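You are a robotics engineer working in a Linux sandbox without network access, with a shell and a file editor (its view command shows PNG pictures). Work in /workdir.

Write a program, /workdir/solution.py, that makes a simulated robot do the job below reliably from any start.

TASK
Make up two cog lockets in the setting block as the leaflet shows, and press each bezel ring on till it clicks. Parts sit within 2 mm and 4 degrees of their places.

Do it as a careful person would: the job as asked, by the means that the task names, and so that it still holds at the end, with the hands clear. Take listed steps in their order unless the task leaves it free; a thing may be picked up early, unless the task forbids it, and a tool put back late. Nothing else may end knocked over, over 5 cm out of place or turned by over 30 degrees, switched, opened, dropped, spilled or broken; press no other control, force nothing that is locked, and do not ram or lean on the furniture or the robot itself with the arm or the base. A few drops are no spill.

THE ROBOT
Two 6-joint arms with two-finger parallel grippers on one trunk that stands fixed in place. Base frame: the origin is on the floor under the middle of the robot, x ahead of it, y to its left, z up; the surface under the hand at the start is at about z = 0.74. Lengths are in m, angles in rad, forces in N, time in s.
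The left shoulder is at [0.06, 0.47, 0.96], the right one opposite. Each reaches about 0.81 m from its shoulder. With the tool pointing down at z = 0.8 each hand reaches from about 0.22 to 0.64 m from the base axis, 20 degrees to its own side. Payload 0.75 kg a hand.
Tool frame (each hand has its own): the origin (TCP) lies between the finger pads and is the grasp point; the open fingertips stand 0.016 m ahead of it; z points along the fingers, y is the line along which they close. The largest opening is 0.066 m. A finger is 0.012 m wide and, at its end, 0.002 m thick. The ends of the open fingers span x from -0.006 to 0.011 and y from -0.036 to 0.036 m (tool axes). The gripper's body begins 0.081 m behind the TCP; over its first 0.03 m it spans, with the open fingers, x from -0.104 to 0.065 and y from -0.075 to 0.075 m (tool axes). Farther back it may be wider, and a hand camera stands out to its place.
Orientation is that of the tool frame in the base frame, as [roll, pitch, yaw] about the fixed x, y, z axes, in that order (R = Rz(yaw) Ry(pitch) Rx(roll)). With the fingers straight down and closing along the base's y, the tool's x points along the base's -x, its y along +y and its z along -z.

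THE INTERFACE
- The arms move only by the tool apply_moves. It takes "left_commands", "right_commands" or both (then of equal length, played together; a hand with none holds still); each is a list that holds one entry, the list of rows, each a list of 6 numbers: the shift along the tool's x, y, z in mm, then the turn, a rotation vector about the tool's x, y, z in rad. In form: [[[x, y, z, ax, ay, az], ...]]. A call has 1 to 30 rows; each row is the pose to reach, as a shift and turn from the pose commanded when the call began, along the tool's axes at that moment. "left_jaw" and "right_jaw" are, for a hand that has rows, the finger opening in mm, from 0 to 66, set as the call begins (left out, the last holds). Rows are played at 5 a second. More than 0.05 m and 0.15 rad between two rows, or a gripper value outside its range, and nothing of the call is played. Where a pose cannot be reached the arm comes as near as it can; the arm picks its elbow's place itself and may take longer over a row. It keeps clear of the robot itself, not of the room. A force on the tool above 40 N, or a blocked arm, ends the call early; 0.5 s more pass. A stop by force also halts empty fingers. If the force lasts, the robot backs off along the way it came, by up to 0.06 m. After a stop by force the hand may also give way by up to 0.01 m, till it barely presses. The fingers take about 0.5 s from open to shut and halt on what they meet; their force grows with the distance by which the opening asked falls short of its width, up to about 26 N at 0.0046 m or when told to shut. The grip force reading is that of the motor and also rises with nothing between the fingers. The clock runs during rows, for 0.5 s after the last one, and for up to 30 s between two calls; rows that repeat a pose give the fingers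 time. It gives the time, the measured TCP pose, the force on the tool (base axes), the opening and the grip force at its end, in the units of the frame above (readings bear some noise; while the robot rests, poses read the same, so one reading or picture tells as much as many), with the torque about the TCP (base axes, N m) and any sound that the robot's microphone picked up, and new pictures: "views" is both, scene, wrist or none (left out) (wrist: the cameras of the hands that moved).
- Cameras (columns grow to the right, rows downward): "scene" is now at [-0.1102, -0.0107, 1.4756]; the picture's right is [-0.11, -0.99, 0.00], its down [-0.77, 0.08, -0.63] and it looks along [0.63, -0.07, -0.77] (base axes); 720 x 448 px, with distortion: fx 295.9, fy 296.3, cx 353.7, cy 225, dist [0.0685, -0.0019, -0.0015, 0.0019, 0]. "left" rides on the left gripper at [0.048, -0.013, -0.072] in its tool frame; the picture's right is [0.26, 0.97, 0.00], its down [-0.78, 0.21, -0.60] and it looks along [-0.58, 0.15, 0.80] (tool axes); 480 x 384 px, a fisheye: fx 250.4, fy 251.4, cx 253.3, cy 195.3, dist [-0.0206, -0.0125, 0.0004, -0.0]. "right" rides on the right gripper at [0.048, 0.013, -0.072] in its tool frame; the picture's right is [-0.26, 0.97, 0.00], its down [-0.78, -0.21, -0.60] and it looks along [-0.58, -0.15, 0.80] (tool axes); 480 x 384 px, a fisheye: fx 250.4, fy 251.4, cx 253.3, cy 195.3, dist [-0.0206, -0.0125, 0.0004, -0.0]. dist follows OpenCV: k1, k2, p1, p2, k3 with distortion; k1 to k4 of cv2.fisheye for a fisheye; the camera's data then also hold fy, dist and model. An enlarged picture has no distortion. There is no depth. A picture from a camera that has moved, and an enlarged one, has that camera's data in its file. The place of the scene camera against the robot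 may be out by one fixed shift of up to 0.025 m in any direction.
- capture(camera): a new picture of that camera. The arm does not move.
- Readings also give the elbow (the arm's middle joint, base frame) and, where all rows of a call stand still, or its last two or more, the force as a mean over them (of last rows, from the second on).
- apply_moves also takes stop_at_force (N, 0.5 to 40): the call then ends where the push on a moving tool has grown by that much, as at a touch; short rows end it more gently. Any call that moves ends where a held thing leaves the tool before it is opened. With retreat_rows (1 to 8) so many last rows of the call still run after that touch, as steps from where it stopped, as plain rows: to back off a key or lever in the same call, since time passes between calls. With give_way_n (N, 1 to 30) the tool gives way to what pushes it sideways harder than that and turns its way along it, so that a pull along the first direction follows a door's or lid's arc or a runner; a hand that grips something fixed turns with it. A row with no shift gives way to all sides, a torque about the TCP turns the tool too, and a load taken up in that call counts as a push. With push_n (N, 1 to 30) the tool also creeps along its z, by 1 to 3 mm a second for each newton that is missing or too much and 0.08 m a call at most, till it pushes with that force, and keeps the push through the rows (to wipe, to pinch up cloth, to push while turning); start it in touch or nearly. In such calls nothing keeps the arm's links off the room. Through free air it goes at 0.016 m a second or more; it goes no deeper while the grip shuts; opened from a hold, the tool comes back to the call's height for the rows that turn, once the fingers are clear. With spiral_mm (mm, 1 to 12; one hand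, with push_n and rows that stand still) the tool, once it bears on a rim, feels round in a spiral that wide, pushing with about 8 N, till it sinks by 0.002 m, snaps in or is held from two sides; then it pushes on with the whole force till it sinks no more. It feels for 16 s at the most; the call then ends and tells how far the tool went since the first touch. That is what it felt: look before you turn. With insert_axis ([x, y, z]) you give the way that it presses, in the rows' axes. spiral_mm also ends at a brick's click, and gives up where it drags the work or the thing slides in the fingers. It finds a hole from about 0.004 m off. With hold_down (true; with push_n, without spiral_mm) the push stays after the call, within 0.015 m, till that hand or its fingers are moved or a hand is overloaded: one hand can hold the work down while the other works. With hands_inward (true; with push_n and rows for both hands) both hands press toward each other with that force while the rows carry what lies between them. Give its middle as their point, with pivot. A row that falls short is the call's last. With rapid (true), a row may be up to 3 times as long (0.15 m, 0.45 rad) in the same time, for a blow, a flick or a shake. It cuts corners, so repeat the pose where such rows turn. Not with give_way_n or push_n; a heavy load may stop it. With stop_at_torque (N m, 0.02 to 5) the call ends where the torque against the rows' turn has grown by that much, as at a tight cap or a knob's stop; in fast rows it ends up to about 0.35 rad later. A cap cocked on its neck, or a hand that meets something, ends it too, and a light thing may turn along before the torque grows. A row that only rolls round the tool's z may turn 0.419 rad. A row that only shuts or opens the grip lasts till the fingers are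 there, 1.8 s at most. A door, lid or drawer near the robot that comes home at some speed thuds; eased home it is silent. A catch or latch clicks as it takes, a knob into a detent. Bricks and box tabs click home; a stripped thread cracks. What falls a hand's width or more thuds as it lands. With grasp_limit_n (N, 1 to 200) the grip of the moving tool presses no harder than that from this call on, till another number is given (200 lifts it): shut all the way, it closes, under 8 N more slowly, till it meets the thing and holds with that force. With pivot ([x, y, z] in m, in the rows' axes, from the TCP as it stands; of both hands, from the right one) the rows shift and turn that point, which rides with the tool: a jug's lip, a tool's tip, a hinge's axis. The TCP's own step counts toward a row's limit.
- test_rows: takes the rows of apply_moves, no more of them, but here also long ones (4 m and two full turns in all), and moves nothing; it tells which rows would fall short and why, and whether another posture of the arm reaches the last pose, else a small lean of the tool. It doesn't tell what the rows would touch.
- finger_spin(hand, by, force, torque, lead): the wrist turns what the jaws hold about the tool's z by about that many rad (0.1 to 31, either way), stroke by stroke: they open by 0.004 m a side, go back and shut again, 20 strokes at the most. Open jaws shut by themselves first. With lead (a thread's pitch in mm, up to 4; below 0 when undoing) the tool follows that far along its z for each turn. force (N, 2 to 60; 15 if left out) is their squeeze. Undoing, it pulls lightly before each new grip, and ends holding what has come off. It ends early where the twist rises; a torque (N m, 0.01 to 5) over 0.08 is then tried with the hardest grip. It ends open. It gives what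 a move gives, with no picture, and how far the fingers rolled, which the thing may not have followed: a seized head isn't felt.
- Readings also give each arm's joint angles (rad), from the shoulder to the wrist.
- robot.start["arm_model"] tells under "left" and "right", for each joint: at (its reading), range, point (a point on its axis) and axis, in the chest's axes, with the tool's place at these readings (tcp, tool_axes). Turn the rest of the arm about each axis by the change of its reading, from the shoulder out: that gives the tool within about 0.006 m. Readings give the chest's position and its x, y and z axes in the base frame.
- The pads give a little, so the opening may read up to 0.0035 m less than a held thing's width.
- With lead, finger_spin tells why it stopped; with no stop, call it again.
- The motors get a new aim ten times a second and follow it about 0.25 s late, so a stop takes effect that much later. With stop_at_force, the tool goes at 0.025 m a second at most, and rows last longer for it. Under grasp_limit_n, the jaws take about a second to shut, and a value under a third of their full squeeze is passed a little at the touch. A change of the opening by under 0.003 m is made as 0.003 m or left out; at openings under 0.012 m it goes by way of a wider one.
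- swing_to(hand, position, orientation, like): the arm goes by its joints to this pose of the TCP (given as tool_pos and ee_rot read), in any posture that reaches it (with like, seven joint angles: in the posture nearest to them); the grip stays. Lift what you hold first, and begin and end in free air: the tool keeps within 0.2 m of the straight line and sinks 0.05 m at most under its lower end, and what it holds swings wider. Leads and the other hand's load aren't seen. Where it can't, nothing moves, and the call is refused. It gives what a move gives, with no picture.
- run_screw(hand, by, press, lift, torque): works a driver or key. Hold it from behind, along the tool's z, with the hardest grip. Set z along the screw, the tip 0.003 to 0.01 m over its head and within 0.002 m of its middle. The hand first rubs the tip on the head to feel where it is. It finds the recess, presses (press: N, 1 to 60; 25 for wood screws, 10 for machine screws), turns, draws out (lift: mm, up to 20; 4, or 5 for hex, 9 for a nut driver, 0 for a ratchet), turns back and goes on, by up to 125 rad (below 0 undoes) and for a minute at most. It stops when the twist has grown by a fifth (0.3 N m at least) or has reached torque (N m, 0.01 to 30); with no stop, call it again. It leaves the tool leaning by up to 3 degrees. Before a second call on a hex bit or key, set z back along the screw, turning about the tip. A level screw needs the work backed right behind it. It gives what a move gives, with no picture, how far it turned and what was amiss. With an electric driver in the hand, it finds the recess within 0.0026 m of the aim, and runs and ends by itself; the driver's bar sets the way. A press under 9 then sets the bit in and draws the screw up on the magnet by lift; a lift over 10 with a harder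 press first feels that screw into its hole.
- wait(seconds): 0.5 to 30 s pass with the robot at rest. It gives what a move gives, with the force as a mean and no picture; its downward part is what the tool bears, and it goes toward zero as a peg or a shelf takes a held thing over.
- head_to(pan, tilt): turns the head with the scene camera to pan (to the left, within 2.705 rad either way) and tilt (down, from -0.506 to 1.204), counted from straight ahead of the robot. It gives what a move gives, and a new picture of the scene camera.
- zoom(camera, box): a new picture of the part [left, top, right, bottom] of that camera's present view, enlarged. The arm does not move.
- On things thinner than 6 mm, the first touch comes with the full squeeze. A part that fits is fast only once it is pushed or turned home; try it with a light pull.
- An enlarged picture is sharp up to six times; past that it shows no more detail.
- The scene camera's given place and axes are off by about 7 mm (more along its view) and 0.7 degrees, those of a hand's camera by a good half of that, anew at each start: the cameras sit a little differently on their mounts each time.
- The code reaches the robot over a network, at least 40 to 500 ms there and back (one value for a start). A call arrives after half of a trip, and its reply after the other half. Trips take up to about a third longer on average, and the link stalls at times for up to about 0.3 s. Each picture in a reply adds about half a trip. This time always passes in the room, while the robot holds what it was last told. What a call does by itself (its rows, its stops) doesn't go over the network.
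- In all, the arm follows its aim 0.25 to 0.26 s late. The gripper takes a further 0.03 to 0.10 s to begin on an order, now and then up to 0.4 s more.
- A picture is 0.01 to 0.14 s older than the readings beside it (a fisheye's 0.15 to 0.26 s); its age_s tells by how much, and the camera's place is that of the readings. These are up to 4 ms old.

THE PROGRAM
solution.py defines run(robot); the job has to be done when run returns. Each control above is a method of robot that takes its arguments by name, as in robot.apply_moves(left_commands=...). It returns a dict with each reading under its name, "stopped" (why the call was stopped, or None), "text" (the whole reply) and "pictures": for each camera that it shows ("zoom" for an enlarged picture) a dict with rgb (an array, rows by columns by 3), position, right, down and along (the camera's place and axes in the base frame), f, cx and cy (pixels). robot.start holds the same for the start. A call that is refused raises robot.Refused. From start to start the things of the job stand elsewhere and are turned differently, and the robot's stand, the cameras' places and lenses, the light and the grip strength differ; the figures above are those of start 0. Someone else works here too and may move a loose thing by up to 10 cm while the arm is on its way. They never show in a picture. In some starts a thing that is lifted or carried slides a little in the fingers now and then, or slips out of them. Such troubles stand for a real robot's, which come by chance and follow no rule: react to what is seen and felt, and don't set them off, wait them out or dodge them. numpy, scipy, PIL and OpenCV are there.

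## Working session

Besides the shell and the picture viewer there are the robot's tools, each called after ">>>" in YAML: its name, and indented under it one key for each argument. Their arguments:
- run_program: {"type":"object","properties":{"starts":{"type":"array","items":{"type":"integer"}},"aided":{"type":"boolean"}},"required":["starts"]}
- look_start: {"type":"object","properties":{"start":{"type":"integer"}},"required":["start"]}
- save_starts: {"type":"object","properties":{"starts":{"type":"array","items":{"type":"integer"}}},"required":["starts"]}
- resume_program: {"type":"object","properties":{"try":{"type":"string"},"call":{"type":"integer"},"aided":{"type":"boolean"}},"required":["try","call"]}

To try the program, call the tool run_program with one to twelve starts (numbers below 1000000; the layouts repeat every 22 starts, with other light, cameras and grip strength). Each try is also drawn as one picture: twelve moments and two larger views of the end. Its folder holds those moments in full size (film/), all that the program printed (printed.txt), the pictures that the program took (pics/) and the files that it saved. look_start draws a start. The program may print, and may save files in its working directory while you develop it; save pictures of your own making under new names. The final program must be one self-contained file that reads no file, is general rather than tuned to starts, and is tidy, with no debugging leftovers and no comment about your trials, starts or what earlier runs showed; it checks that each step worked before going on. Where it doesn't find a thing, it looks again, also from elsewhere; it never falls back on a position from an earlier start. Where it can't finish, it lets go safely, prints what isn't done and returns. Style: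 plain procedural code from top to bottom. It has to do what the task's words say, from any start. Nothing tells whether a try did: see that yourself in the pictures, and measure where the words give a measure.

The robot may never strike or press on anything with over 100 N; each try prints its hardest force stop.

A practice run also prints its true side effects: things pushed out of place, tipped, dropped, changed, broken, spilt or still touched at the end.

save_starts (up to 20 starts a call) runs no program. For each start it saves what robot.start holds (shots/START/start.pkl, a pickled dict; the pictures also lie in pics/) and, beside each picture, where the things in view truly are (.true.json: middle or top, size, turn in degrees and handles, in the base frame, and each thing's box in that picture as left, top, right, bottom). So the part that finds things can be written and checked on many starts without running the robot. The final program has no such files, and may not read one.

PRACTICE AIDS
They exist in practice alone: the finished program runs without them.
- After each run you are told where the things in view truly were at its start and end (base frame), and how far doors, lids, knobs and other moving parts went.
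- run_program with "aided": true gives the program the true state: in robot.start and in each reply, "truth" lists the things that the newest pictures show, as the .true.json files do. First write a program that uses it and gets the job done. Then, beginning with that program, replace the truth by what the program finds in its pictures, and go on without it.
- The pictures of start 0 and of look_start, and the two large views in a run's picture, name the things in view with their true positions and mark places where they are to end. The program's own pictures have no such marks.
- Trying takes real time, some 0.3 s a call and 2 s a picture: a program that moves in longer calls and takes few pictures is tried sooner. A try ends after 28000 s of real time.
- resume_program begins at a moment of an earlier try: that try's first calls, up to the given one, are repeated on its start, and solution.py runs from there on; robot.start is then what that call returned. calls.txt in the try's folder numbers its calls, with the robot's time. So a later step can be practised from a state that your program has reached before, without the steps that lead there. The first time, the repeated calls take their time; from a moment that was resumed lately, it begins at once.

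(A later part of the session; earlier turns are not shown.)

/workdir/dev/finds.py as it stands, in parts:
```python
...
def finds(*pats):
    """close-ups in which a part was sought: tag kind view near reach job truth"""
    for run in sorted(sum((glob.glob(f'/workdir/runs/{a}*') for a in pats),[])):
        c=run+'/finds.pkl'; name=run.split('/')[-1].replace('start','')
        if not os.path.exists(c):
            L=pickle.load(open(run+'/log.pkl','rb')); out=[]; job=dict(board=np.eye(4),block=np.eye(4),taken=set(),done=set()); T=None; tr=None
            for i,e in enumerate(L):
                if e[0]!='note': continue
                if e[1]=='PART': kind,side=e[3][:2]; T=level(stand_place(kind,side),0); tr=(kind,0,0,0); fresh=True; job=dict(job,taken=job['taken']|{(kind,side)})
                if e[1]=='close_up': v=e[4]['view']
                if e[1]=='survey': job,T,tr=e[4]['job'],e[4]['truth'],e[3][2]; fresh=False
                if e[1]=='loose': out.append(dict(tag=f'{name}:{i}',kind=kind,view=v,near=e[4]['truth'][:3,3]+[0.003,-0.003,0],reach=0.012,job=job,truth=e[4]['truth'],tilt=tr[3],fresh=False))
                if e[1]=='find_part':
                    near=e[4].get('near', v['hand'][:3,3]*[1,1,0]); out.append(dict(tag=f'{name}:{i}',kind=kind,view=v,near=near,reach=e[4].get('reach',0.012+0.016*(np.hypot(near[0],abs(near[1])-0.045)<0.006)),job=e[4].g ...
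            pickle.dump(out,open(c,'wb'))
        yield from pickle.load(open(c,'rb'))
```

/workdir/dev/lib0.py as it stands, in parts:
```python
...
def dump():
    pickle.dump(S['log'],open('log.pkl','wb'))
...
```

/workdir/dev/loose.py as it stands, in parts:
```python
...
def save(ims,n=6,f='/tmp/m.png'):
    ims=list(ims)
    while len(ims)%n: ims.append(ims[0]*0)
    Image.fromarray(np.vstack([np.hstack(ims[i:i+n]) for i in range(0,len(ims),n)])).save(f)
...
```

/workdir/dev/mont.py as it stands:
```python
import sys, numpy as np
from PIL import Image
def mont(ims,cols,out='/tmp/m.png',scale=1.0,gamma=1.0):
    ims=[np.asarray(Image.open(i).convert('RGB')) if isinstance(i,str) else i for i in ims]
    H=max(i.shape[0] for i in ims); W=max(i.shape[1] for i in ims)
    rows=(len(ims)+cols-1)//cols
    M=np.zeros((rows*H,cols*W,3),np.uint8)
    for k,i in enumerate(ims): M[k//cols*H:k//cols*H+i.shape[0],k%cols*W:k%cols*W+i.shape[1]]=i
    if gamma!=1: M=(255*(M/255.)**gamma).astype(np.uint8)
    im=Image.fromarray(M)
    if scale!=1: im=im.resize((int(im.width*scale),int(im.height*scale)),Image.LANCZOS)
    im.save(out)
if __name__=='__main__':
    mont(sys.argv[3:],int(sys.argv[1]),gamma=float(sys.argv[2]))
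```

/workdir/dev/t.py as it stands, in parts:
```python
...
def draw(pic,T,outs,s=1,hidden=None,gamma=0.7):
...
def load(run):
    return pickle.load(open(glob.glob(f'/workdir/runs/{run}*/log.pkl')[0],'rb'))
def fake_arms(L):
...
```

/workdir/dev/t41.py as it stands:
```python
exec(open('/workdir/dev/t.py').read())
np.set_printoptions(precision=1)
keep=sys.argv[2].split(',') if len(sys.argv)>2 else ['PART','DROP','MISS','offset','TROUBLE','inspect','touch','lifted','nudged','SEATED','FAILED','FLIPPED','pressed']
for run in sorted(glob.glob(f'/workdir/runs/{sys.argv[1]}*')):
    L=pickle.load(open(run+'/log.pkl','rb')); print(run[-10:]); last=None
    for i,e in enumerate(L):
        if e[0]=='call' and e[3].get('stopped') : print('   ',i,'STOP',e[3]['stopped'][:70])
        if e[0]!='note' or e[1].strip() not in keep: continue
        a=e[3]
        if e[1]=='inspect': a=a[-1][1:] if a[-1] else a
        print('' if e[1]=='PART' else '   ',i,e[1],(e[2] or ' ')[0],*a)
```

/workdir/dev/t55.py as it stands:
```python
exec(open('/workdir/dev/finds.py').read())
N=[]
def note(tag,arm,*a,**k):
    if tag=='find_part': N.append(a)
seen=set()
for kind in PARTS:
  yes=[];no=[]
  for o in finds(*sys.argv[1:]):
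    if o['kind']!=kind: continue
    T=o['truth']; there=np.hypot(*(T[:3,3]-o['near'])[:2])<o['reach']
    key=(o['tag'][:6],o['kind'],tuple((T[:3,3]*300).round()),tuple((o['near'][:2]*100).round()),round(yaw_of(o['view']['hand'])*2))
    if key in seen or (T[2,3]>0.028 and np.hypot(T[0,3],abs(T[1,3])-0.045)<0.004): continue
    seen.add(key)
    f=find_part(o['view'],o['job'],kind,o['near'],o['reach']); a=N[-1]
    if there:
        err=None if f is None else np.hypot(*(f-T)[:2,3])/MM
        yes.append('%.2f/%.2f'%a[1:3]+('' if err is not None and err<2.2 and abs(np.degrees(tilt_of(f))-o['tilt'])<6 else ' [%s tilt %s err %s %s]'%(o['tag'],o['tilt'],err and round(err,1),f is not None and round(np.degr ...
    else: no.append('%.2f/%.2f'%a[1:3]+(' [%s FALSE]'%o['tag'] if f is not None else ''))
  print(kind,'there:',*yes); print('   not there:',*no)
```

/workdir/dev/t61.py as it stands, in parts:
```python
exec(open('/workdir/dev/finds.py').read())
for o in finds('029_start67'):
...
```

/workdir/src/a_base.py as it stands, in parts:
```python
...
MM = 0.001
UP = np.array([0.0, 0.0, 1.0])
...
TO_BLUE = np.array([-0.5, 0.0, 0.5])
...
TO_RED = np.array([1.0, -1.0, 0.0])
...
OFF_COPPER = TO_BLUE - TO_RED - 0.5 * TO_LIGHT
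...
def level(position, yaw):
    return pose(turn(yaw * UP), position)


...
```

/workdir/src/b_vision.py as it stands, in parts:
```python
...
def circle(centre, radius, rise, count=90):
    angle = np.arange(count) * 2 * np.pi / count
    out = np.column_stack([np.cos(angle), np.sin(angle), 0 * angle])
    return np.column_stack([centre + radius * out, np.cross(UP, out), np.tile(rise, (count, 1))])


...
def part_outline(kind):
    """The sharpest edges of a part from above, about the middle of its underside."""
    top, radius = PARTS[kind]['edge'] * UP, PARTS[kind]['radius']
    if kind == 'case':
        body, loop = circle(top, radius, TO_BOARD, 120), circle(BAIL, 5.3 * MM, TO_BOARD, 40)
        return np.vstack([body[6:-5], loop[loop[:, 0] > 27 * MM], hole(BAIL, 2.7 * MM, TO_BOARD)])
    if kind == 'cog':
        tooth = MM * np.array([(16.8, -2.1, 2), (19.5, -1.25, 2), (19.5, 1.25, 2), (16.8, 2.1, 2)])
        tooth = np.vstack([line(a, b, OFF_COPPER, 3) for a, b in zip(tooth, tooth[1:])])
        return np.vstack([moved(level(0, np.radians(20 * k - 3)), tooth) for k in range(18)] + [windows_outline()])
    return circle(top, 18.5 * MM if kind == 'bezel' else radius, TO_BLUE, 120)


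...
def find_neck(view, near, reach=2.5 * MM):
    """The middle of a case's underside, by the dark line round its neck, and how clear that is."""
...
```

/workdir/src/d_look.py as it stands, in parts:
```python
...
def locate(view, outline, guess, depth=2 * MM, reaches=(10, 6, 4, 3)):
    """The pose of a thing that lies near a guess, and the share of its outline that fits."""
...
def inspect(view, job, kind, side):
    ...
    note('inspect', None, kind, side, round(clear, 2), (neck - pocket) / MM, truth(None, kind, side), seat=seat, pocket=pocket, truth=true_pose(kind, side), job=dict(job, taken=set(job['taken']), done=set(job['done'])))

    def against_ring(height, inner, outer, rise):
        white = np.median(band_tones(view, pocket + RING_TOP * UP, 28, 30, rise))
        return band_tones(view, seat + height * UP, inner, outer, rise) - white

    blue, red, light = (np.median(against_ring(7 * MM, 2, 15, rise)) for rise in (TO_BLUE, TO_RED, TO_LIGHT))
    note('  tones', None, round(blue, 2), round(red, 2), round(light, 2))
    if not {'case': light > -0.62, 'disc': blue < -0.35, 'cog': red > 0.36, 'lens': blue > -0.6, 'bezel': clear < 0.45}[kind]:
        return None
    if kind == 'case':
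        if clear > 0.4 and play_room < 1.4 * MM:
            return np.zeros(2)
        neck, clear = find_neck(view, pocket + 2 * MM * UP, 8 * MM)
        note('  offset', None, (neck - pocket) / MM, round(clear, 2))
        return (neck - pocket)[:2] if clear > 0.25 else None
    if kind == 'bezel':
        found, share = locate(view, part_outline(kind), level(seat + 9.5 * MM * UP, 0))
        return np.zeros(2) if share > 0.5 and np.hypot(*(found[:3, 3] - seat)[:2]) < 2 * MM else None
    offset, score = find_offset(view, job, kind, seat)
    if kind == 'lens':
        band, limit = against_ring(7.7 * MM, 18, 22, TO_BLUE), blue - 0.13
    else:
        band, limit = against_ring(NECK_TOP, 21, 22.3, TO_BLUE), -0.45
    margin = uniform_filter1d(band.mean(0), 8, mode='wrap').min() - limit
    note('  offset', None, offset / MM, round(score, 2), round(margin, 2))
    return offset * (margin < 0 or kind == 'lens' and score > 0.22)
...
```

```bash
cd /workdir; python3 dev/t41.py 030 PART,DROP,MISS,offset,TROUBLE,inspect,tones,nudged,SEATED,FAILED,pressed,turns,find_part,leads | cut -c1-190
```

```text
30_start72
 22 PART   case -1 35.8
    42 find_part   case 0.95 1.0 [ -15.3 -145.3   18.8] 0
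    101 MISS r case -1 [1.9 1.4]
    106 inspect   [-0.4, 0.0, 0.3] 0 0
    107   tones   -0.16 0.04 -0.41
    111 turns   -1 0.7 [-0.1] ('case', [-0.4, 0.0, 0.3], 0, 0) ('cog', [97.0, -20.0, -10.0], 0, 0)
    112 SEATED   ('case', [-0.4, 0.0, 0.3], 0, 0)
 113 PART   case 1 105.0
    136 find_part   case 0.95 1.0 [-15.3 144.8  18.9] 0
    221 MISS l case 1 [4.2 3.6]
    226 inspect   [3.6, 2.0, 2.3] 0 5
    227   tones   0.08 -0.06 -0.05
    228   offset   [3.4 2.2 2. ] 0.57
    250 nudged l [ 0.4 -0.7  8.5] 45.0 -69
    255 inspect   [0.6, 0.1, 0.3] -1 0
    256   tones   -0.09 0.02 -0.28
    260 turns   1 0.68 [-0.8] ('case', [0.6, 0.1, 0.3], -1, 0) ('cog', [97.0, 20.0, -10.0], 0, 0)
    261 SEATED   ('case', [0.6, 0.1, 0.3], -1, 0)
 262 PART   disc -1 246.3
    284 find_part   disc 1.0 1.0 [ -15.2 -225.1   21.2] 0
    349 MISS r disc -1 [-3.7  1.6]
    354 inspect   [0.0, 0.0, 4.5] 13 0
    355   tones   -0.68 0.16 -0.4
    356   offset   [ 2. -1.] 0.65 0.26
    360 turns   -1 0.69 [-0.3] ('case', [-0.4, 0.0, 0.3], 0, 0) ('cog', [97.0, -20.0, -10.0], 0, 0)
    361 SEATED   ('disc', [0.0, 0.0, 4.5], 13, 0)
 362 PART   disc 1 332.4
    382 find_part   disc 1.0 1.0 [-15.3 224.8  20.8] 0
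    431 MISS l disc 1 [ 4.4 -3.7]
    436 inspect   [1.0, 1.0, 4.5] -3 0
    437   tones   -0.69 0.15 -0.44
    438   offset   [-1.  2.] 0.54 0.1
    442 turns   1 0.57 [-1.2] ('case', [0.6, 0.1, 0.3], -1, 0) ('cog', [97.0, 20.0, -10.0], 0, 0)
    443 SEATED   ('disc', [1.0, 1.0, 4.5], -3, 0)
 444 PART   cog -1 393.4
    464 find_part   cog 0.3 1.0 [ 96.7 -65.1  21. ] 0
    529 MISS r cog -1 [0.1 1.2]
    534 inspect   [1.0, 0.0, 6.0] 0 0
    535   tones   -0.76 0.51 -0.48
    536   offset   [2. 1.] 0.56 0.21
    541 turns   -1 0.69 [-0.5 -0. ] ('case', [-0.4, 0.0, 0.3], 0, 0) ('cog', [1.0, 0.0, 6.0], 0, 0)
    542 SEATED   ('cog', [1.0, 0.0, 6.0], 0, 0)
 543 PART   cog 1 470.0
    565 find_part   cog 0.28 0.98 [97.  63.6 20.8] 0
    630 MISS l cog 1 [-0.7 -0.7]
    635 inspect   [1.0, -1.0, 6.0] 0 0
    636   tones   -0.83 0.54 -0.5
    637   offset   [ 2. -1.] 0.56 0.16
    642 turns   1 0.69 [-1.7 -0.2] ('case', [0.6, 0.1, 0.3], -1, 0) ('cog', [1.0, -1.0, 6.0], 0, 0)
    643 SEATED   ('cog', [1.0, -1.0, 6.0], 0, 0)
 644 PART   lens -1 558.6
    666 find_part   lens 0.97 0.97 [  79.8 -145.2   21.2] 0
    729 MISS r lens -1 [0.9 0.5]
    734 inspect   [0.0, 0.0, 8.5] 13 0
    735   tones   -0.3 0.26 -0.27
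    736   offset   [-6. -1.] 0.14 0.12
    741 turns   -1 0.67 [-0.3  0.1] ('case', [-0.4, 0.0, 0.3], 0, 0) ('cog', [1.0, 0.0, 6.0], 0, 0)
    742 SEATED   ('lens', [0.0, 0.0, 8.5], 13, 0)
 743 PART   lens 1 642.6
    765 find_part   lens 1.0 1.0 [ 79.9 144.8  21.1] 0
    866 MISS l lens 1 [3.8 4.5]
    871 inspect   [2.0, 3.0, 10.5] -13 6
    872   tones   -0.19 0.14 -0.19
    873   offset   [2. 3.] 0.42 -0.16
    896 nudged l [ 0.3 -0.8 13.2] 39.1 -92
    901 inspect   [0.0, 0.0, 8.5] -12 0
    902   tones   -0.34 0.29 -0.33
    903   offset   [20. -1.] 0.13 0.15
    908 turns   1 0.59 [-1.2 -0.2] ('case', [0.6, 0.1, 0.3], -1, 0) ('cog', [1.0, -1.0, 6.0], 0, 0)
    909 SEATED   ('lens', [0.0, 0.0, 8.5], -12, 0)
 910 PART   bezel -1 796.0
    932 find_part   bezel 0.83 1.0 [  79.6 -227.9   21.1] 0
    999 MISS r bezel -1 [-0.9 -0.4]
    1004 inspect   [0.0, 0.0, 9.3] 20 0
    1005   tones   -0.28 0.26 -0.15
    1030 pressed r snap [0.73, 0.41, 20.79] ('bezel', [0.0, 0.0, 7.3], 21, 0)
    1039 turns   -1 0.71 [-0.5 -0.1] ('case', [-0.4, 0.0, 0.3], 0, 0) ('cog', [1.0, 0.0, 6.0], 0, 0)
    1040 SEATED   ('bezel', [0.0, 0.0, 7.3], 21, 0)
 1041 PART   bezel 1 903.8
    1063 find_part   bezel 0.82 1.0 [ 79.6 227.4  21.2] 0
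    1114 MISS l bezel 1 [-8.6  0. ]
    1119 inspect   [-6.0, 0.0, 9.3] -17 13
    1120   tones   -0.27 0.24 -0.08
    1141 inspect   [-6.0, 0.0, 9.3] -17 13
    1142   tones   -0.22 0.17 -0.21
    1162 leads   [  0.4 171.  138.    0. ] [  0.4 171.  159.    0. ] [  0.4  30.  123.    9. ] [-6.  45.  40.3]
    1181 find_part   bezel 0.8 0.88 [-6.  44.9 40.2] 13
    1201 find_part   bezel 0.45 0.65 [-6.  44.9 41. ] 12
    1202 TROUBLE   the bezel is not where it should be
    1236 inspect   [-6.0, 0.0, 9.3] -17 13
    1237   tones   -0.22 0.17 -0.21
    1256 leads   [  0.4  27.  126.    9. ] [  0.4 165.  216.    5.2] [  0.4  39.  141.    9. ] [-6.  45.  40.3]
    1275 find_part   bezel 0.78 0.87 [-6.  44.7 40.3] 13
    1295 find_part   bezel 0.68 0.78 [-6.  44.7 40.7] 12
    1352 inspect   [0.0, 1.0, 9.3] 5 0
    1353   tones   -0.25 0.25 -0.19
    1369 inspect   [0.0, 1.0, 9.3] 5 0
    1370   tones   -0.26 0.24 -0.25
    1390 leads   [  0.4  30.  123.    9. ] [  0.4 162.  147.    5.2] [  0.4 162.  162.    5.2] [ 0.  46.  40.3]
    1409 find_part   bezel 0.32 0.59 [-0.  45.1 41.8] 8
    1430 find_part   bezel 0.15 0.28 [ 79.4 225.5  24.5] 12
    1448 find_part   bezel 0.15 0.0 [ 30. 123.   9.] 0
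    1468 find_part   bezel 0.07 0.11 [161.5 147.5   5.2] 10
    1488 find_part   bezel 0.03 0.09 [161.3 161.8   5.2] 10
    1489 TROUBLE   the bezel was not found
    1521 inspect   [0.0, 1.0, 9.3] 5 0
    1522   tones   -0.26 0.23 -0.25
    1557 pressed r snap [1.7, 1.96, 19.52] ('bezel', [0.0, 1.0, 7.3], 6, 0)
    1566 turns   1 0.42 [-1.   0.3] ('case', [0.6, 0.2, 0.3], -2, 0) ('cog', [0.0, -1.0, 6.0], -1, 0)
    1567 SEATED   ('bezel', [0.0, 1.0, 7.3], 6, 0)
30_start73
 22 PART   case -1 37.5
    42 find_part   case 0.95 1.0 [ -15.2 -145.2   19.1] 0
    95 MISS r case -1 [3.5 1.6]
    100 inspect   [2.6, 0.9, 2.3] 1 5
    101   tones   -0.04 0.0 -0.36
    102   offset   [3. 1. 2.] 0.4
    126 nudged r [ 0. -1.  9.] 45.8 -83
    131 inspect   [-0.4, 0.0, 0.3] 0 0
    132   tones   0.0 -0.01 -0.27
    136 TROUBLE   the case's bail was not recognised
    169 turns   -1 0.49 [-1.] ('case', [-0.4, 0.0, 0.3], 0, 0) ('cog', [97.0, -20.0, -10.0], 0, 0)
    170 SEATED   ('case', [-0.4, 0.0, 0.3], 0, 0)
 171 PART   case 1 165.2
    191 find_part   case 0.95 1.0 [-15.2 144.8  18.8] 0
    238 MISS r case 1 [1. 4.]
    243 inspect   [-0.4, -0.2, 0.3] 2 0
    244   tones   -0.03 0.02 -0.06
    248 turns   1 0.71 [1.7] ('case', [-0.4, -0.2, 0.3], 2, 0) ('cog', [97.0, 20.0, -10.0], 0, 0)
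    249 SEATED   ('case', [-0.4, -0.2, 0.3], 2, 0)
 250 PART   disc -1 222.3
    271 find_part   disc 1.0 1.0 [ -15.3 -225.1   20.6] 0
    340 MISS r disc -1 [0.2 4.8]
    345 inspect   [-1.0, -1.0, 4.5] 20 0
    346   tones   -0.64 0.16 -0.37
    347   offset   [ 2. -1.] 0.43 0.28
    351 turns   -1 0.69 [0.4] ('case', [-0.4, 0.0, 0.3], 0, 0) ('cog', [97.0, -20.0, -10.0], 0, 0)
    352 SEATED   ('disc', [-1.0, -1.0, 4.5], 20, 0)
 353 PART   disc 1 306.0
    375 find_part   disc 1.0 1.0 [-15.3 224.9  20.7] 0
    430 MISS l disc 1 [6.7 0.3]
    435 inspect   [-1.0, 0.0, 4.5] -5 0
    436   tones   -0.58 0.18 -0.27
    437   offset   [-2.  0.] 0.52 0.21
    441 turns   1 0.63 [1.7] ('case', [-0.4, -0.2, 0.3], 2, 0) ('cog', [97.0, 20.0, -10.0], 0, 0)
    442 SEATED   ('disc', [-1.0, 0.0, 4.5], -5, 0)
 443 PART   cog -1 376.8
    464 find_part   cog 0.27 0.99 [ 96.9 -65.9  21. ] 0
    537 MISS r cog -1 [ 3.  -3.9]
    542 inspect   [-1.0, 0.0, 6.0] 0 0
    543   tones   -0.84 0.61 -0.52
    544   offset   [-2.  0.] 0.55 0.33
    549 turns   -1 0.68 [ 0.1 -0. ] ('case', [-0.4, 0.0, 0.3], 0, 0) ('cog', [-1.0, 0.0, 6.0], 0, 0)
    550 SEATED   ('cog', [-1.0, 0.0, 6.0], 0, 0)
 551 PART   cog 1 453.1
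    571 find_part   cog 0.3 1.0 [96.5 65.3 21.3] 0
    644 MISS r cog 1 [-5.1  8.9]
    649 inspect   [-5.0, 9.0, 12.0] 0 0
    650   tones   -0.83 0.43 -0.4
    651   offset   [-5. 10.] 0.48 -0.28
    676 nudged r [ 0.6  2.5 12.4] 37.8 -83
    681 inspect   [-1.0, -1.0, 6.0] -3 0
    682   tones   -0.79 0.59 -0.4
    683   offset   [ 1. -3.] 0.55 0.33
    688 turns   1 0.69 [ 2.2 -2.4] ('case', [-0.4, -0.2, 0.3], 2, 0) ('cog', [-1.0, -1.0, 6.0], -3, 0)
    689 SEATED   ('cog', [-1.0, -1.0, 6.0], -3, 0)
 690 PART   lens -1 562.2
    710 find_part   lens 1.0 1.0 [  79.8 -145.1   21.1] 0
    767 MISS r lens -1 [-3. -7.]
    772 inspect   [-4.0, -6.0, 11.5] 14 8
    773   tones   -0.2 0.25 -0.26
    774   offset   [-3. -6.] 0.41 -0.22
    815 nudged r [-0.8  0.4 13.3] 38.9 98
    820 inspect   [0.0, 0.0, 8.5] 13 0
    821   tones   -0.34 0.38 -0.35
    822   offset   [-20.   1.] 0.11 0.2
    827 turns   -1 0.57 [-0.3 -0.4] ('case', [-0.4, 0.0, 0.3], 0, 0) ('cog', [-1.0, 0.0, 6.0], 0, 0)
    828 SEATED   ('lens', [0.0, 0.0, 8.5], 13, 0)
 829 PART   lens 1 683.8
    851 find_part   lens 1.0 1.0 [ 79.8 144.7  21. ] 0
    906 MISS l lens 1 [-3.6  4.7]
    911 inspect   [-3.0, 3.0, 10.5] -13 7
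    912   tones   -0.31 0.33 -0.21
    913   offset   [-2.  3.] 0.33 -0.26
    938 nudged r [-0.5 -0.5 12.6] 38.9 -90
    943 inspect   [-1.0, 0.0, 8.5] -13 0
    944   tones   -0.36 0.41 -0.25
    945   offset   [-18.   2.] 0.1 0.21
    950 turns   1 0.69 [ 2.2 -2.6] ('case', [-0.4, -0.2, 0.3], 2, 0) ('cog', [-1.0, -1.0, 6.0], -3, 0)
    951 SEATED   ('lens', [-1.0, 0.0, 8.5], -13, 0)
 952 PART   bezel -1 787.6
    972 find_part   bezel 0.87 1.0 [  79.4 -227.8   21.3] 0
    988 STOP stopped in row 2 (right hand): the held thing left the tool; the comma
    989 TROUBLE   the right arm was stopped: stopped in row 2 (right hand): the held thing left the tool; th
    1020 inspect   [91.0, -180.0, -10.7] -4 26
    1021   tones   -0.33 0.38 -0.27
    1039 leads   [  0.4  75.  -16.    9. ] [  0.4 -45.  -34.   25.3] [   0.4   87.  -223.    23.5] [  91.  -225.    20.3]
    1059 find_part   bezel 0.37 0.47 [ -0.7 -46.7  43.9] 10
    1079 find_part   bezel 0.55 0.48 [  88.8 -226.2   22.1] 13
    1099 find_part   bezel 0.12 0.0 [ 75. -16.   9.] 0
    1117 find_part   bezel 0.27 0.19 [-46.8 -34.2  25.5] 40
    1137 find_part   bezel 0.58 0.83 [  89.2 -225.5   19.4] 19
    1155 find_part   bezel 0.57 0.93 [  89.2 -225.6   19.3] 19
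    1252 MISS r bezel -1 [ 1.  -0.2]
    1257 inspect   [0.0, 1.0, 9.3] 19 0
    1258   tones   -0.3 0.35 -0.17
    1283 pressed r snap [0.9, 0.22, 20.58] ('bezel', [0.0, 1.0, 7.3], 19, 0)
    1292 turns   -1 0.66 [1.3 1.2] ('case', [-0.4, -0.1, 0.3], 1, 0) ('cog', [0.0, 0.0, 6.0], 1, 0)
    1293 SEATED   ('bezel', [-1.0, 0.0, 7.3], 19, 0)
 1294 PART   bezel 1 1042.8
    1314 find_part   bezel 0.84 1.0 [ 79.6 227.4  20.9] 0
    1389 MISS l bezel 1 [-4.6 10.4]
    1394 inspect   [-5.0, 10.0, 8.3] -9 20
    1395   tones   -0.33 0.32 -0.11
    1414 inspect   [-5.0, 10.0, 8.3] -9 20
    1415   tones   -0.22 0.19 -0.3
    1435 leads   [  0.4  27.  126.    9. ] [ 0.4 75.  -3.   9. ] [  0.4 -45.   33.   25.3] [-5.  55.  39.3]
    1454 find_part   bezel 0.6 0.93 [-4.8 52.  40.2] 19
    1475 find_part   bezel 0.85 0.91 [-4.4 53.3 39.6] 19
    1535 inspect   [1.0, 1.0, 9.3] -76 0
    1536   tones   -0.24 0.3 -0.23
    1565 pressed r snap [-2.62, -2.24, 15.31] ('bezel', [0.0, 1.0, 7.3], -76, 0)
    1574 turns   1 0.73 [8.6 9.3] ('case', [0.7, 0.3, 0.3], 9, 0) ('cog', [1.0, 1.0, 6.0], 9, 0)
    1602 turns   1 0.73 [0.6 1. ] ('case', [0.6, 0.9, 0.3], 1, 0) ('cog', [1.0, 1.0, 6.0], 1, 0)
    1603 SEATED   ('bezel', [0.0, 1.0, 7.3], -84, 0)
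```

```bash
cd /workdir; awk '$1>=1340 && $1<=1372 || $1>=1515 && $1<=1526' runs/030_start72/notes.txt | grep -v settle | cut -c1-200; grep -h " inspect.*bezel" runs/029*/notes.txt runs/030*/notes.txt | cut -c1-120; cat dev/t27.py
```

```text
1344   locate  0.74 [ 1.19 44.89 50.37] 22.8 13
1345   held r [-0.01 -0.   -0.05] 0.74
1346   locate  0.95 [ 0.66 44.75 30.85] -0.2 0
1347 over r [-0.37 -0.06 -0.09] 22.9
1351   locate  0.94 [ 0.   45.13 30.78] -0.3 0
1352 inspect  bezel 1 0.11 [-2.4  0.1  0. ] ('bezel', [0.0, 1.0, 9.3], 5, 0)
1353   tones  -0.25 0.25 -0.19
1354   locate  0.59 [-1.08 45.64 39.04] 0.0 0
1355 choose r 0.2 0.51 [0.63] 0.0
1358 look r [0.9  0.75] [ 2.59 -0.79 -0.45] [-0.21 -0.35 -0.38] block [-1.11  0.19] -1.6
1362 look r [0.88 0.79] [-0.67  0.04  0.1 ] [-0.05  0.06  0.11] block [-0.77  0.16] -1.3
1365   locate  0.7 [ 0.16 44.87 30.68] -1.4 0
1368   locate  0.71 [ 0.2  44.91 30.75] -1.4 0
1369 inspect  bezel 1 0.2 [-1.3 -1.9 -0. ] ('bezel', [0.0, 1.0, 9.3], 5, 0)
1370   tones  -0.26 0.24 -0.25
1371   locate  0.5 [-0.77 45.48 39.42] 0.0 0
1372 choose l 0.2 0.51 [-0.58] 0.0
1517   locate  0.73 [ 0.18 44.87 30.75] -1.0 0
1520   locate  0.72 [ 0.21 44.89 30.82] -1.0 0
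1521 inspect  bezel 1 0.17 [-1.  -2.1 -0. ] ('bezel', [0.0, 1.0, 9.3], 5, 0)
1522   tones  -0.26 0.23 -0.25
1523   locate  0.53 [-0.51 45.63 39.74] 0.0 0
1524 choose r 0.2 0.51 [0.63] 0.0
783 inspect  bezel -1 0.04 [-1.3 -0.2 -0. ] ('bezel', [0.0, 0.0, 9.3], 21, 0)
881 inspect  bezel 1 0.21 [ 1.9 -1.5 -0. ] ('bezel', [-1.0, 0.0, 9.3], -20, 0)
806 inspect  bezel -1 0.08 [ 0.2 -2.4 -0. ] ('bezel', [0.0, 1.0, 9.3], 17, 0)
972 inspect  bezel 1 0.11 [-2.1 -1.3 -0. ] ('bezel', [0.0, 0.0, 9.3], -17, 0)
931 inspect  bezel -1 0.07 [-1.2 -0.2 -0. ] ('bezel', [0.0, -1.0, 9.3], 20, 0)
1019 inspect  bezel 1 0.16 [-1.6 -1.9 -0. ] ('bezel', [0.0, -1.0, 9.3], -18, 0)
706 inspect  bezel -1 0.04 [ 1.9 -1.6 -0. ] ('bezel', [1.0, 0.0, 9.3], 23, 0)
820 inspect  bezel 1 0.16 [-1.6 -1.8 -0. ] ('bezel', [1.0, 0.0, 9.3], -17, 0)
915 inspect  bezel -1 0.05 [ 0.5  0.4 -0. ] ('bezel', [0.0, 0.0, 9.3], 21, 0)
1041 inspect  bezel 1 0.05 [-2.3 -0.9 -0. ] ('bezel', [0.0, 0.0, 9.3], -16, 0)
823 inspect  bezel -1 0.05 [0.1 0.3 0. ] ('bezel', [1.0, 0.0, 9.3], 20, 0)
929 inspect  bezel 1 0.17 [-1.6  1.9  0. ] ('bezel', [0.0, 0.0, 9.3], -18, 0)
708 inspect  bezel -1 0.07 [ 1.6 -1.9 -0. ] ('bezel', [0.0, 0.0, 9.3], 21, 0)
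912 inspect  bezel 1 0.12 [-2.2 -1.1 -0. ] ('bezel', [0.0, 0.0, 9.3], -16, 0)
1385 inspect  bezel -1 0.1 [ 1.5  1.9 -0. ] ('bezel', [0.0, 0.0, 9.3], 25, 0)
1523 inspect  bezel 1 0.14 [-1.8 -1.7  0. ] ('bezel', [0.0, -1.0, 9.3], -13, 0)
808 inspect  bezel -1 0.08 [ 1.2  2.1 -0. ] ('bezel', [0.0, 0.0, 9.3], 21, 0)
902 inspect  bezel 1 0.13 [-2.3 -0.9 -0. ] ('bezel', [0.0, 0.0, 9.3], -17, 0)
2846 inspect  bezel -1 0.04 [ 1.4  2.  -0. ] ('bezel', [-0.4, -0.0, 9.3], 23, 0)
772 inspect  bezel -1 0.05 [-0.8  1.6  0. ] ('bezel', [0.0, 0.0, 9.3], 21, 0)
880 inspect  bezel 1 0.03 [ 0.5 -0.6  0. ] ('bezel', [0.0, 0.0, 9.3], -17, 0)
718 inspect  bezel -1 0.03 [ 0.7 -2.4 -0. ] ('bezel', [1.0, 0.0, 9.3], 22, 0)
822 inspect  bezel 1 0.12 [-1.1 -1.7  0. ] ('bezel', [1.0, 0.0, 9.3], -17, 0)
1004 inspect  bezel -1 0.09 [ 0.6 -2.4  0. ] ('bezel', [0.0, 0.0, 9.3], 20, 0)
1119 inspect  bezel 1 0.55 [ 0.4  0.2 -0. ] ('bezel', [-6.0, 0.0, 9.3], -17, 13)
1141 inspect  bezel 1 0.53 [ 0.4  0.2 -0. ] ('bezel', [-6.0, 0.0, 9.3], -17, 13)
1236 inspect  bezel 1 0.56 [ 0.3  0.2 -0. ] ('bezel', [-6.0, 0.0, 9.3], -17, 13)
1352 inspect  bezel 1 0.11 [-2.4  0.1  0. ] ('bezel', [0.0, 1.0, 9.3], 5, 0)
1369 inspect  bezel 1 0.2 [-1.3 -1.9 -0. ] ('bezel', [0.0, 1.0, 9.3], 5, 0)
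1521 inspect  bezel 1 0.17 [-1.  -2.1 -0. ] ('bezel', [0.0, 1.0, 9.3], 5, 0)
1020 inspect  bezel -1 0.82 [-0.5 -0.6 -0. ] ('bezel', [91.0, -180.0, -10.7], -4, 26)
1257 inspect  bezel -1 0.12 [ 1.3 -2.1 -0. ] ('bezel', [0.0, 1.0, 9.3], 19, 0)
1394 inspect  bezel 1 0.56 [-0.8  0.3 -0. ] ('bezel', [-5.0, 10.0, 8.3], -9, 20)
1414 inspect  bezel 1 0.64 [-0.8  0.  -0. ] ('bezel', [-5.0, 10.0, 8.3], -9, 20)
1535 inspect  bezel 1 0.05 [-1.8 -1.1 -0. ] ('bezel', [1.0, 1.0, 9.3], -76, 0)
exec(open('/workdir/dev/t.py').read())
from PIL import Image
ims=[]; C={}
for a in sys.argv[1:]:
    run,idx=a.split(':')
    L=C.setdefault(run,None) or load(run); C[run]=L
    for i in idx.split(','):
        back=i.count('-'); j=int(i.strip('-'))+1
        for _ in range(back+1):
            j-=1
            while not (L[j][0]=='note' and L[j][1]=='close_up'): j-=1
        v=L[j][4]['view']; outs=[]; k=j+1
        while k<len(L) and L[k][0]=='note':
            if 'outline' in L[k][4]: outs.append(L[k][4]['outline'][::4])
            k+=1
        im=draw(v['picture'],v['camera'],outs,s=1.1)[:400,60:460].copy()
        cv2.putText(im,f'{run[-6:]} {j}',(5,20),0,0.6,(255,255,0),2); ims.append(im)
while len(ims)%4: ims.append(ims[0]*0)
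Image.fromarray(np.vstack([np.hstack(ims[i:i+4]) for i in range(0,len(ims),4)])).save('/tmp/m.png')
```

```bash
cd /workdir; python3 dev/t27.py 030_start72:1352,1369,1521,1004,1119,1201 030_start73:131,1535; grep -h -A2 " inspect.*bezel" runs/029*/notes.txt runs/030*/notes.txt | grep locate | cut -c1-60
```

```text
784   locate  0.67 [ -0.78 -44.82  40.45] -0.0 0
882   locate  0.73 [-0.56 45.31 41.02] -0.0 0
807   locate  0.79 [ -1.06 -44.83  39.65] 0.0 0
973   locate  0.72 [-0.01 45.   39.09] 0.0 0
932   locate  0.87 [  0.58 -45.81  40.48] -0.0 0
1020   locate  0.92 [ 1.18 43.88 40.55] 0.0 0
707   locate  0.81 [  0.6  -45.82  41.18] -0.0 0
821   locate  0.99 [ 1.07 45.08 41.84] -0.0 0
916   locate  0.92 [ -0.11 -44.74  41.02] -0.0 0
1042   locate  0.94 [-0.31 44.34 41.24] -0.0 0
824   locate  0.98 [  0.89 -45.49  40.57] -0.0 0
930   locate  0.86 [-0.11 44.57 40.18] -0.0 0
709   locate  0.92 [ -0.27 -45.08  39.97] -0.0 0
913   locate  0.89 [-0.57 44.76 40.18] -0.0 0
1386   locate  0.9 [  1.43 -47.64  40.61] -0.0 0
1524   locate  0.88 [-0.13 43.62 40.88] -0.0 0
809   locate  0.86 [ -0.16 -45.57  40.47] -0.0 0
903   locate  0.77 [-0.63 44.67 40.1 ] -0.0 0
2847   locate  0.98 [  0.8  -47.06  40.88] -0.0 0
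773   locate  0.96 [  0.69 -44.04  42.52] -0.0 0
881   locate  0.98 [ 0.24 44.68 40.37] -0.0 0
719   locate  0.98 [  0.98 -45.2   41.04] -0.0 0
823   locate  0.96 [ 1.08 44.6  40.44] -0.0 0
1006   locate  0.72 [ -0.93 -44.91  38.7 ] 0.0 0
1354   locate  0.59 [-1.08 45.64 39.04] 0.0 0
1371   locate  0.5 [-0.77 45.48 39.42] 0.0 0
1523   locate  0.53 [-0.51 45.63 39.74] 0.0 0
1259   locate  0.94 [ -0.24 -44.36  41.35] -0.0 0
1537   locate  1.0 [ 0.09 44.76 40.73] -0.0 0
```

View /tmp/m.png

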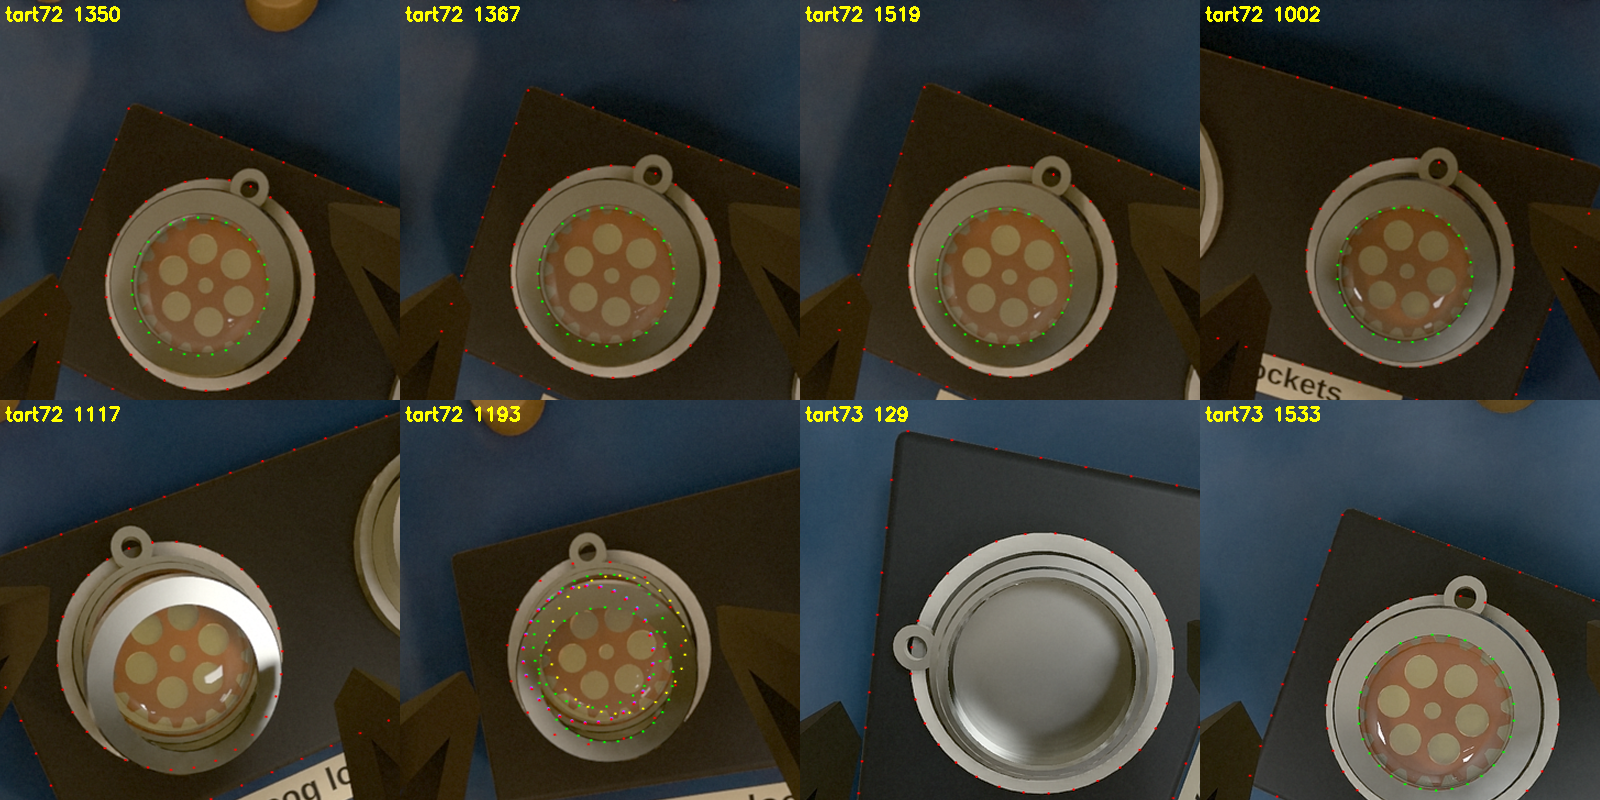

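```bash
cd /workdir; cat > dev/insp.py <<'E'
exec(open('/workdir/dev/t.py').read())
import os
def inspections(*pats):
    for run in sorted(sum((glob.glob(f'/workdir/runs/{a}*') for a in pats),[])):
        c=run+'/insp.pkl'; name=run.split('/')[-1].replace('start','')
        if not os.path.exists(run+'/log.pkl'): continue
        if not os.path.exists(c):
            L=pickle.load(open(run+'/log.pkl','rb')); out=[]
            for i,e in enumerate(L):
                if e[0]!='note': continue
                if e[1]=='close_up': v=e[4]['view']
                if e[1]=='inspect' and 'job' in e[4]: out.append(dict(tag=f'{name}:{i}',kind=e[3][0],side=e[3][1],view=v,tr=e[3][-1],**e[4]))
            pickle.dump(out,open(c,'wb'))
        yield from pickle.load(open(c,'rb'))
E
cat > dev/t62.py <<'E'
exec(open('/workdir/dev/insp.py').read())
for o in inspections('02[5-9]','03'):
    if o['kind']!='bezel': continue
    s=''
    for rise in (TO_BLUE,-TO_RED,TO_BLUE-TO_RED,OFF_COPPER):
        f,sh=locate(o['view'],circle(5.5*MM*UP,18.5*MM,rise,120),level(o['seat']+9.5*MM*UP,0))
        s+=' | %.2f %.1f'%(sh,np.hypot(*(f[:3,3]-o['seat'])[:2])/MM)
    print(o['tag'],o['tr'][1:],'%.2f'%find_neck(o['view'],o['pocket'])[1],s)
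E
python3 dev/t62.py
```

```text
028_48:1529 ([84.0, 161.0, -11.7], -2, 24) 0.72  | 0.44 1.8 | 0.42 1.2 | 0.41 2.0 | 0.61 1.2
028_48:1631 ([78.0, 150.0, -12.7], -5, 21) 0.67  | 0.42 1.9 | 0.39 1.2 | 0.39 2.2 | 0.54 1.3
028_48:1745 ([89.2, 136.5, -21.7], 0, 0) 0.72  | 0.61 1.2 | 0.40 0.8 | 0.47 0.6 | 0.60 1.8
028_48:1919 ([90.2, 135.5, -21.7], 0, 0) 0.66  | 0.52 2.4 | 0.53 2.5 | 0.55 2.5 | 0.58 2.5
028_48:2048 ([90.2, 135.5, -21.7], 0, 0) 0.79  | 0.42 2.3 | 0.48 2.4 | 0.53 2.4 | 0.57 2.4
028_49:1145 ([0.0, 0.0, 9.3], -17, 0) 0.09  | 0.92 0.1 | 0.91 0.1 | 0.93 0.1 | 0.78 0.1
029_50:783 ([0.0, 0.0, 9.3], 21, 0) 0.04  | 0.67 0.1 | 0.63 0.1 | 0.80 0.1 | 0.57 0.1
029_50:881 ([-1.0, 0.0, 9.3], -20, 0) 0.21  | 0.73 1.8 | 0.77 1.8 | 0.84 1.8 | 0.76 1.8
029_51:806 ([0.0, 1.0, 9.3], 17, 0) 0.08  | 0.79 0.7 | 0.78 0.7 | 0.78 0.7 | 0.72 0.8
029_51:972 ([0.0, 0.0, 9.3], -17, 0) 0.11  | 0.72 0.3 | 0.68 0.3 | 0.79 0.3 | 0.75 0.2
029_52:931 ([0.0, -1.0, 9.3], 20, 0) 0.07  | 0.87 0.4 | 0.79 0.4 | 0.90 0.4 | 0.63 0.4
029_52:1019 ([0.0, -1.0, 9.3], -18, 0) 0.16  | 0.93 0.4 | 0.88 0.4 | 0.97 0.4 | 0.80 0.4
029_53:706 ([1.0, 0.0, 9.3], 23, 0) 0.04  | 0.81 0.2 | 0.72 0.2 | 0.88 0.2 | 0.61 0.1
029_53:820 ([1.0, 0.0, 9.3], -17, 0) 0.16  | 0.99 0.3 | 0.97 0.3 | 1.00 0.3 | 0.80 0.3
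029_54:915 ([0.0, 0.0, 9.3], 21, 0) 0.05  | 0.92 0.2 | 0.78 0.1 | 0.93 0.2 | 0.72 0.1
029_54:1041 ([0.0, 0.0, 9.3], -16, 0) 0.05  | 0.94 0.6 | 0.94 0.6 | 0.97 0.6 | 0.91 0.6
029_55:823 ([1.0, 0.0, 9.3], 20, 0) 0.05  | 0.97 0.4 | 0.89 0.3 | 0.97 0.4 | 0.82 0.3
029_55:929 ([0.0, 0.0, 9.3], -18, 0) 0.17  | 0.86 0.2 | 0.85 0.2 | 0.90 0.2 | 0.77 0.3
029_66:708 ([0.0, 0.0, 9.3], 21, 0) 0.07  | 0.92 0.2 | 0.82 0.2 | 0.93 0.2 | 0.75 0.2
029_66:912 ([0.0, 0.0, 9.3], -16, 0) 0.12  | 0.89 0.2 | 0.86 0.2 | 0.91 0.2 | 0.79 0.2
029_67:1385 ([0.0, 0.0, 9.3], 25, 0) 0.10  | 0.90 0.3 | 0.88 0.3 | 0.92 0.3 | 0.72 0.4
029_67:1523 ([0.0, -1.0, 9.3], -13, 0) 0.14  | 0.88 0.7 | 0.81 0.7 | 0.93 0.7 | 0.85 0.7
029_68:808 ([0.0, 0.0, 9.3], 21, 0) 0.08  | 0.86 0.3 | 0.81 0.3 | 0.91 0.3 | 0.71 0.2
029_68:902 ([0.0, 0.0, 9.3], -17, 0) 0.13  | 0.77 0.2 | 0.78 0.2 | 0.92 0.2 | 0.78 0.2
029_69:2846 ([-0.4, -0.0, 9.3], 23, 0) 0.04  | 0.98 0.3 | 0.98 0.3 | 0.99 0.3 | 0.92 0.3
029_70:772 ([0.0, 0.0, 9.3], 21, 0) 0.05  | 0.96 0.2 | 0.94 0.2 | 0.97 0.2 | 0.78 0.2
029_70:880 ([0.0, 0.0, 9.3], -17, 0) 0.03  | 0.98 0.1 | 0.98 0.1 | 0.99 0.1 | 1.00 0.1
029_71:718 ([1.0, 0.0, 9.3], 22, 0) 0.03  | 0.98 0.4 | 0.88 0.4 | 0.98 0.4 | 0.82 0.4
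029_71:822 ([1.0, 0.0, 9.3], -17, 0) 0.12  | 0.96 0.2 | 0.93 0.2 | 0.97 0.2 | 0.94 0.2
030_72:1004 ([0.0, 0.0, 9.3], 20, 0) 0.09  | 0.72 0.8 | 0.67 0.2 | 0.75 0.8 | 0.70 0.6
030_72:1119 ([-6.0, 0.0, 9.3], -17, 13) 0.55  | 0.33 1.4 | 0.31 1.7 | 0.34 1.7 | 0.35 1.6
030_72:1141 ([-6.0, 0.0, 9.3], -17, 13) 0.53  | 0.27 2.3 | 0.34 2.2 | 0.35 2.1 | 0.32 2.1
030_72:1236 ([-6.0, 0.0, 9.3], -17, 13) 0.56  | 0.30 2.7 | 0.33 2.2 | 0.34 2.2 | 0.28 2.1
030_72:1352 ([0.0, 1.0, 9.3], 5, 0) 0.11  | 0.59 2.0 | 0.66 1.1 | 0.70 1.1 | 0.62 1.1
030_72:1369 ([0.0, 1.0, 9.3], 5, 0) 0.20  | 0.50 1.9 | 0.62 1.0 | 0.68 1.1 | 0.53 1.3
030_72:1521 ([0.0, 1.0, 9.3], 5, 0) 0.17  | 0.53 1.7 | 0.50 1.5 | 0.70 1.6 | 0.52 1.6
030_73:1020 ([91.0, -180.0, -10.7], -4, 26) 0.82  | 0.49 1.8 | 0.38 1.5 | 0.50 1.4 | 0.56 1.1
030_73:1257 ([0.0, 1.0, 9.3], 19, 0) 0.12  | 0.94 1.7 | 0.92 1.7 | 0.97 1.7 | 0.75 1.7
030_73:1394 ([-5.0, 10.0, 8.3], -9, 20) 0.56  | 0.23 0.5 | 0.17 0.5 | 0.43 0.0 | 0.34 1.1
030_73:1414 ([-5.0, 10.0, 8.3], -9, 20) 0.64  | 0.33 0.9 | 0.28 0.9 | 0.33 1.0 | 0.35 1.3
030_73:1535 ([1.0, 1.0, 9.3], -76, 0) 0.05  | 1.00 1.7 | 0.94 1.7 | 1.00 1.7 | 0.89 1.7
```

```bash
cd /workdir; python3 dev/t55.py 024 025 026 027 028 029 030 2>&1 | grep -A1 ^bezel > /tmp/before.txt; python3 - <<'E'
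p='src/b_vision.py'; s=open(p).read()
s=s.replace('''    return circle(top, 18.5 * MM if kind == 'bezel' else radius, TO_BLUE, 120)
''','''    return circle(top, 18.5 * MM, TO_BLUE - TO_RED, 120) if kind == 'bezel' else circle(top, radius, TO_BLUE, 120)
''')
open(p,'w').write(s)
p='src/d_look.py'; s=open(p).read()
s=s.replace("'bezel': clear < 0.45}","'bezel': clear < 0.4}").replace("np.hypot(*(found[:3, 3] - seat)[:2]) < 2 * MM","np.hypot(*(found[:3, 3] - seat)[:2]) < 2.6 * MM")
open(p,'w').write(s)
E
python3 dev/t55.py 024 025 026 027 028 029 030 2>&1 | grep -A1 ^bezel > /tmp/after.txt; cat /tmp/before.txt /tmp/after.txt
```

```text
bezel there: 0.37/0.49 [026_44:1442 tilt 6 err None False] 0.33/0.42 [026_44:1507 tilt 6 err None False] 0.40/0.41 [026_44:1580 tilt 6 err None False] 0.93/0.12 0.90/0.14 1.00/0.00 1.00/0.15 1.00/0.16 0.82/1.00 0.93/0.49 0.87/0.18 [026_45:1713 tilt 29 err 2.5 26] 0.77/0.82 [026_45:1770 tilt 29 err 0.6 15] 0.82/0.21 0.32/0.55 [026_46:1736 tilt 9 err None False] 0.42/0.75 0.45/0.78 0.35/0.37 [026_46:1988 tilt 8 err None False] 0.88/0.21 0.87/0.26 0.65/0.72 0.75/0.81 0.82/1.00 0.72/0.39 0.88/0.22 0.87/0.30 0.92/0.00 0.82/1.00 0.85/1.00 0.83/1.00 0.78/1.00 0.82/1.00 0.87/1.00 0.82/1.00 0.80/1.00 0.80/1.00 0.82/1.00 0.78/1.00 0.88/1.00 0.83/1.00 0.82/1.00 0.78/1.00 0.43/0.38 [029_67:875 tilt 0 err None False] 0.80/1.00 0.77/1.00 0.80/1.00 0.85/1.00 0.85/1.00 0.82/1.00 0.85/1.00 0.82/1.00 0.83/1.00 0.82/1.00 0.80/0.88 0.45/0.65 [030_72:1201 tilt 13 err None False] 0.87/1.00 0.55/0.48 [030_73:1079 tilt 26 err None False] 0.58/0.83 [030_73:1137 tilt 26 err 1.9 19] 0.57/0.93 [030_73:1155 tilt 26 err 1.9 19] 0.84/1.00 0.60/0.93 [030_73:1454 tilt 20 err 3.1 19] 0.85/0.91
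   not there: 0.42/0.62 0.20/0.11 0.25/0.29 0.17/0.00 0.43/0.56 0.13/0.18 0.17/0.00 0.47/0.49 0.18/0.01 0.27/0.27 0.13/0.04 0.20/0.18 0.42/0.47 0.23/0.18 0.37/0.47 0.12/0.00 0.27/0.19
bezel there: 0.37/0.41 [026_44:1442 tilt 6 err None False] 0.33/0.42 [026_44:1507 tilt 6 err None False] 0.40/0.37 [026_44:1580 tilt 6 err None False] 0.93/0.18 0.90/0.21 1.00/0.03 1.00/0.19 1.00/0.23 0.82/1.00 0.93/0.49 0.87/0.19 [026_45:1713 tilt 29 err 2.5 26] 0.77/0.88 [026_45:1770 tilt 29 err 0.6 15] 0.82/0.36 0.32/0.62 [026_46:1736 tilt 9 err None False] 0.42/0.80 0.45/0.81 0.35/0.48 [026_46:1988 tilt 8 err None False] 0.88/0.25 0.87/0.30 0.65/0.82 0.75/0.88 0.82/1.00 0.72/0.41 0.88/0.36 0.87/0.40 0.92/0.23 0.82/1.00 0.85/1.00 0.83/1.00 0.78/1.00 0.82/1.00 0.87/1.00 0.82/1.00 0.80/1.00 0.80/1.00 0.82/1.00 0.78/1.00 0.88/1.00 0.83/1.00 0.82/1.00 0.78/1.00 0.43/0.38 [029_67:875 tilt 0 err None False] 0.80/1.00 0.77/1.00 0.80/1.00 0.85/1.00 0.85/1.00 0.82/1.00 0.85/1.00 0.82/1.00 0.83/1.00 0.82/1.00 0.80/0.96 0.45/0.80 0.87/1.00 0.55/0.50 [030_73:1079 tilt 26 err None False] 0.58/0.88 [030_73:1137 tilt 26 err 1.9 19] 0.57/0.98 [030_73:1155 tilt 26 err 1.9 20] 0.84/1.00 0.60/0.96 [030_73:1454 tilt 20 err 3.1 19] 0.85/0.95
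   not there: 0.42/0.60 0.20/0.12 0.25/0.28 0.17/0.03 0.43/0.57 0.13/0.22 0.17/0.06 0.47/0.48 0.18/0.08 0.27/0.32 0.13/0.22 0.20/0.27 0.42/0.51 0.23/0.28 0.37/0.46 0.12/0.01 0.27/0.24
```

```bash
cd /workdir; cat > dev/t63.py <<'E'
exec(open('/workdir/dev/finds.py').read())
from PIL import Image
ims=[]
for o in finds('026','030'):
    if o['tag'] in sys.argv[1:]:
        v=o['view']; print(o['tag'],o['truth'][:3,3]/MM,o['tilt'],o['near']/MM,o['reach'])
        im=draw(v['picture'],v['camera'],[],s=1.1)[:400,60:460].copy(); cv2.putText(im,o['tag'],(5,20),0,0.6,(255,255,0),2); ims.append(im)
while len(ims)%4: ims.append(ims[0]*0)
Image.fromarray(np.vstack([np.hstack(ims[i:i+4]) for i in range(0,len(ims),4)])).save('/tmp/m.png')
E
python3 dev/t63.py 026_44:1442 026_46:1736 026_46:1988 030_73:1079
```

```text
026_44:1442 [ 11.   -29.    33.25] 6 [ 14.   -32.    33.25] 0.012
026_46:1736 [-2.   34.   35.25] 9 [ 1.   31.   35.25] 0.012
026_46:1988 [-1.   34.   34.25] 8 [ 2.   31.   34.25] 0.012
030_73:1079 [  91.   -225.     20.25] 26 [  80. -228.   21.] 0.015
```

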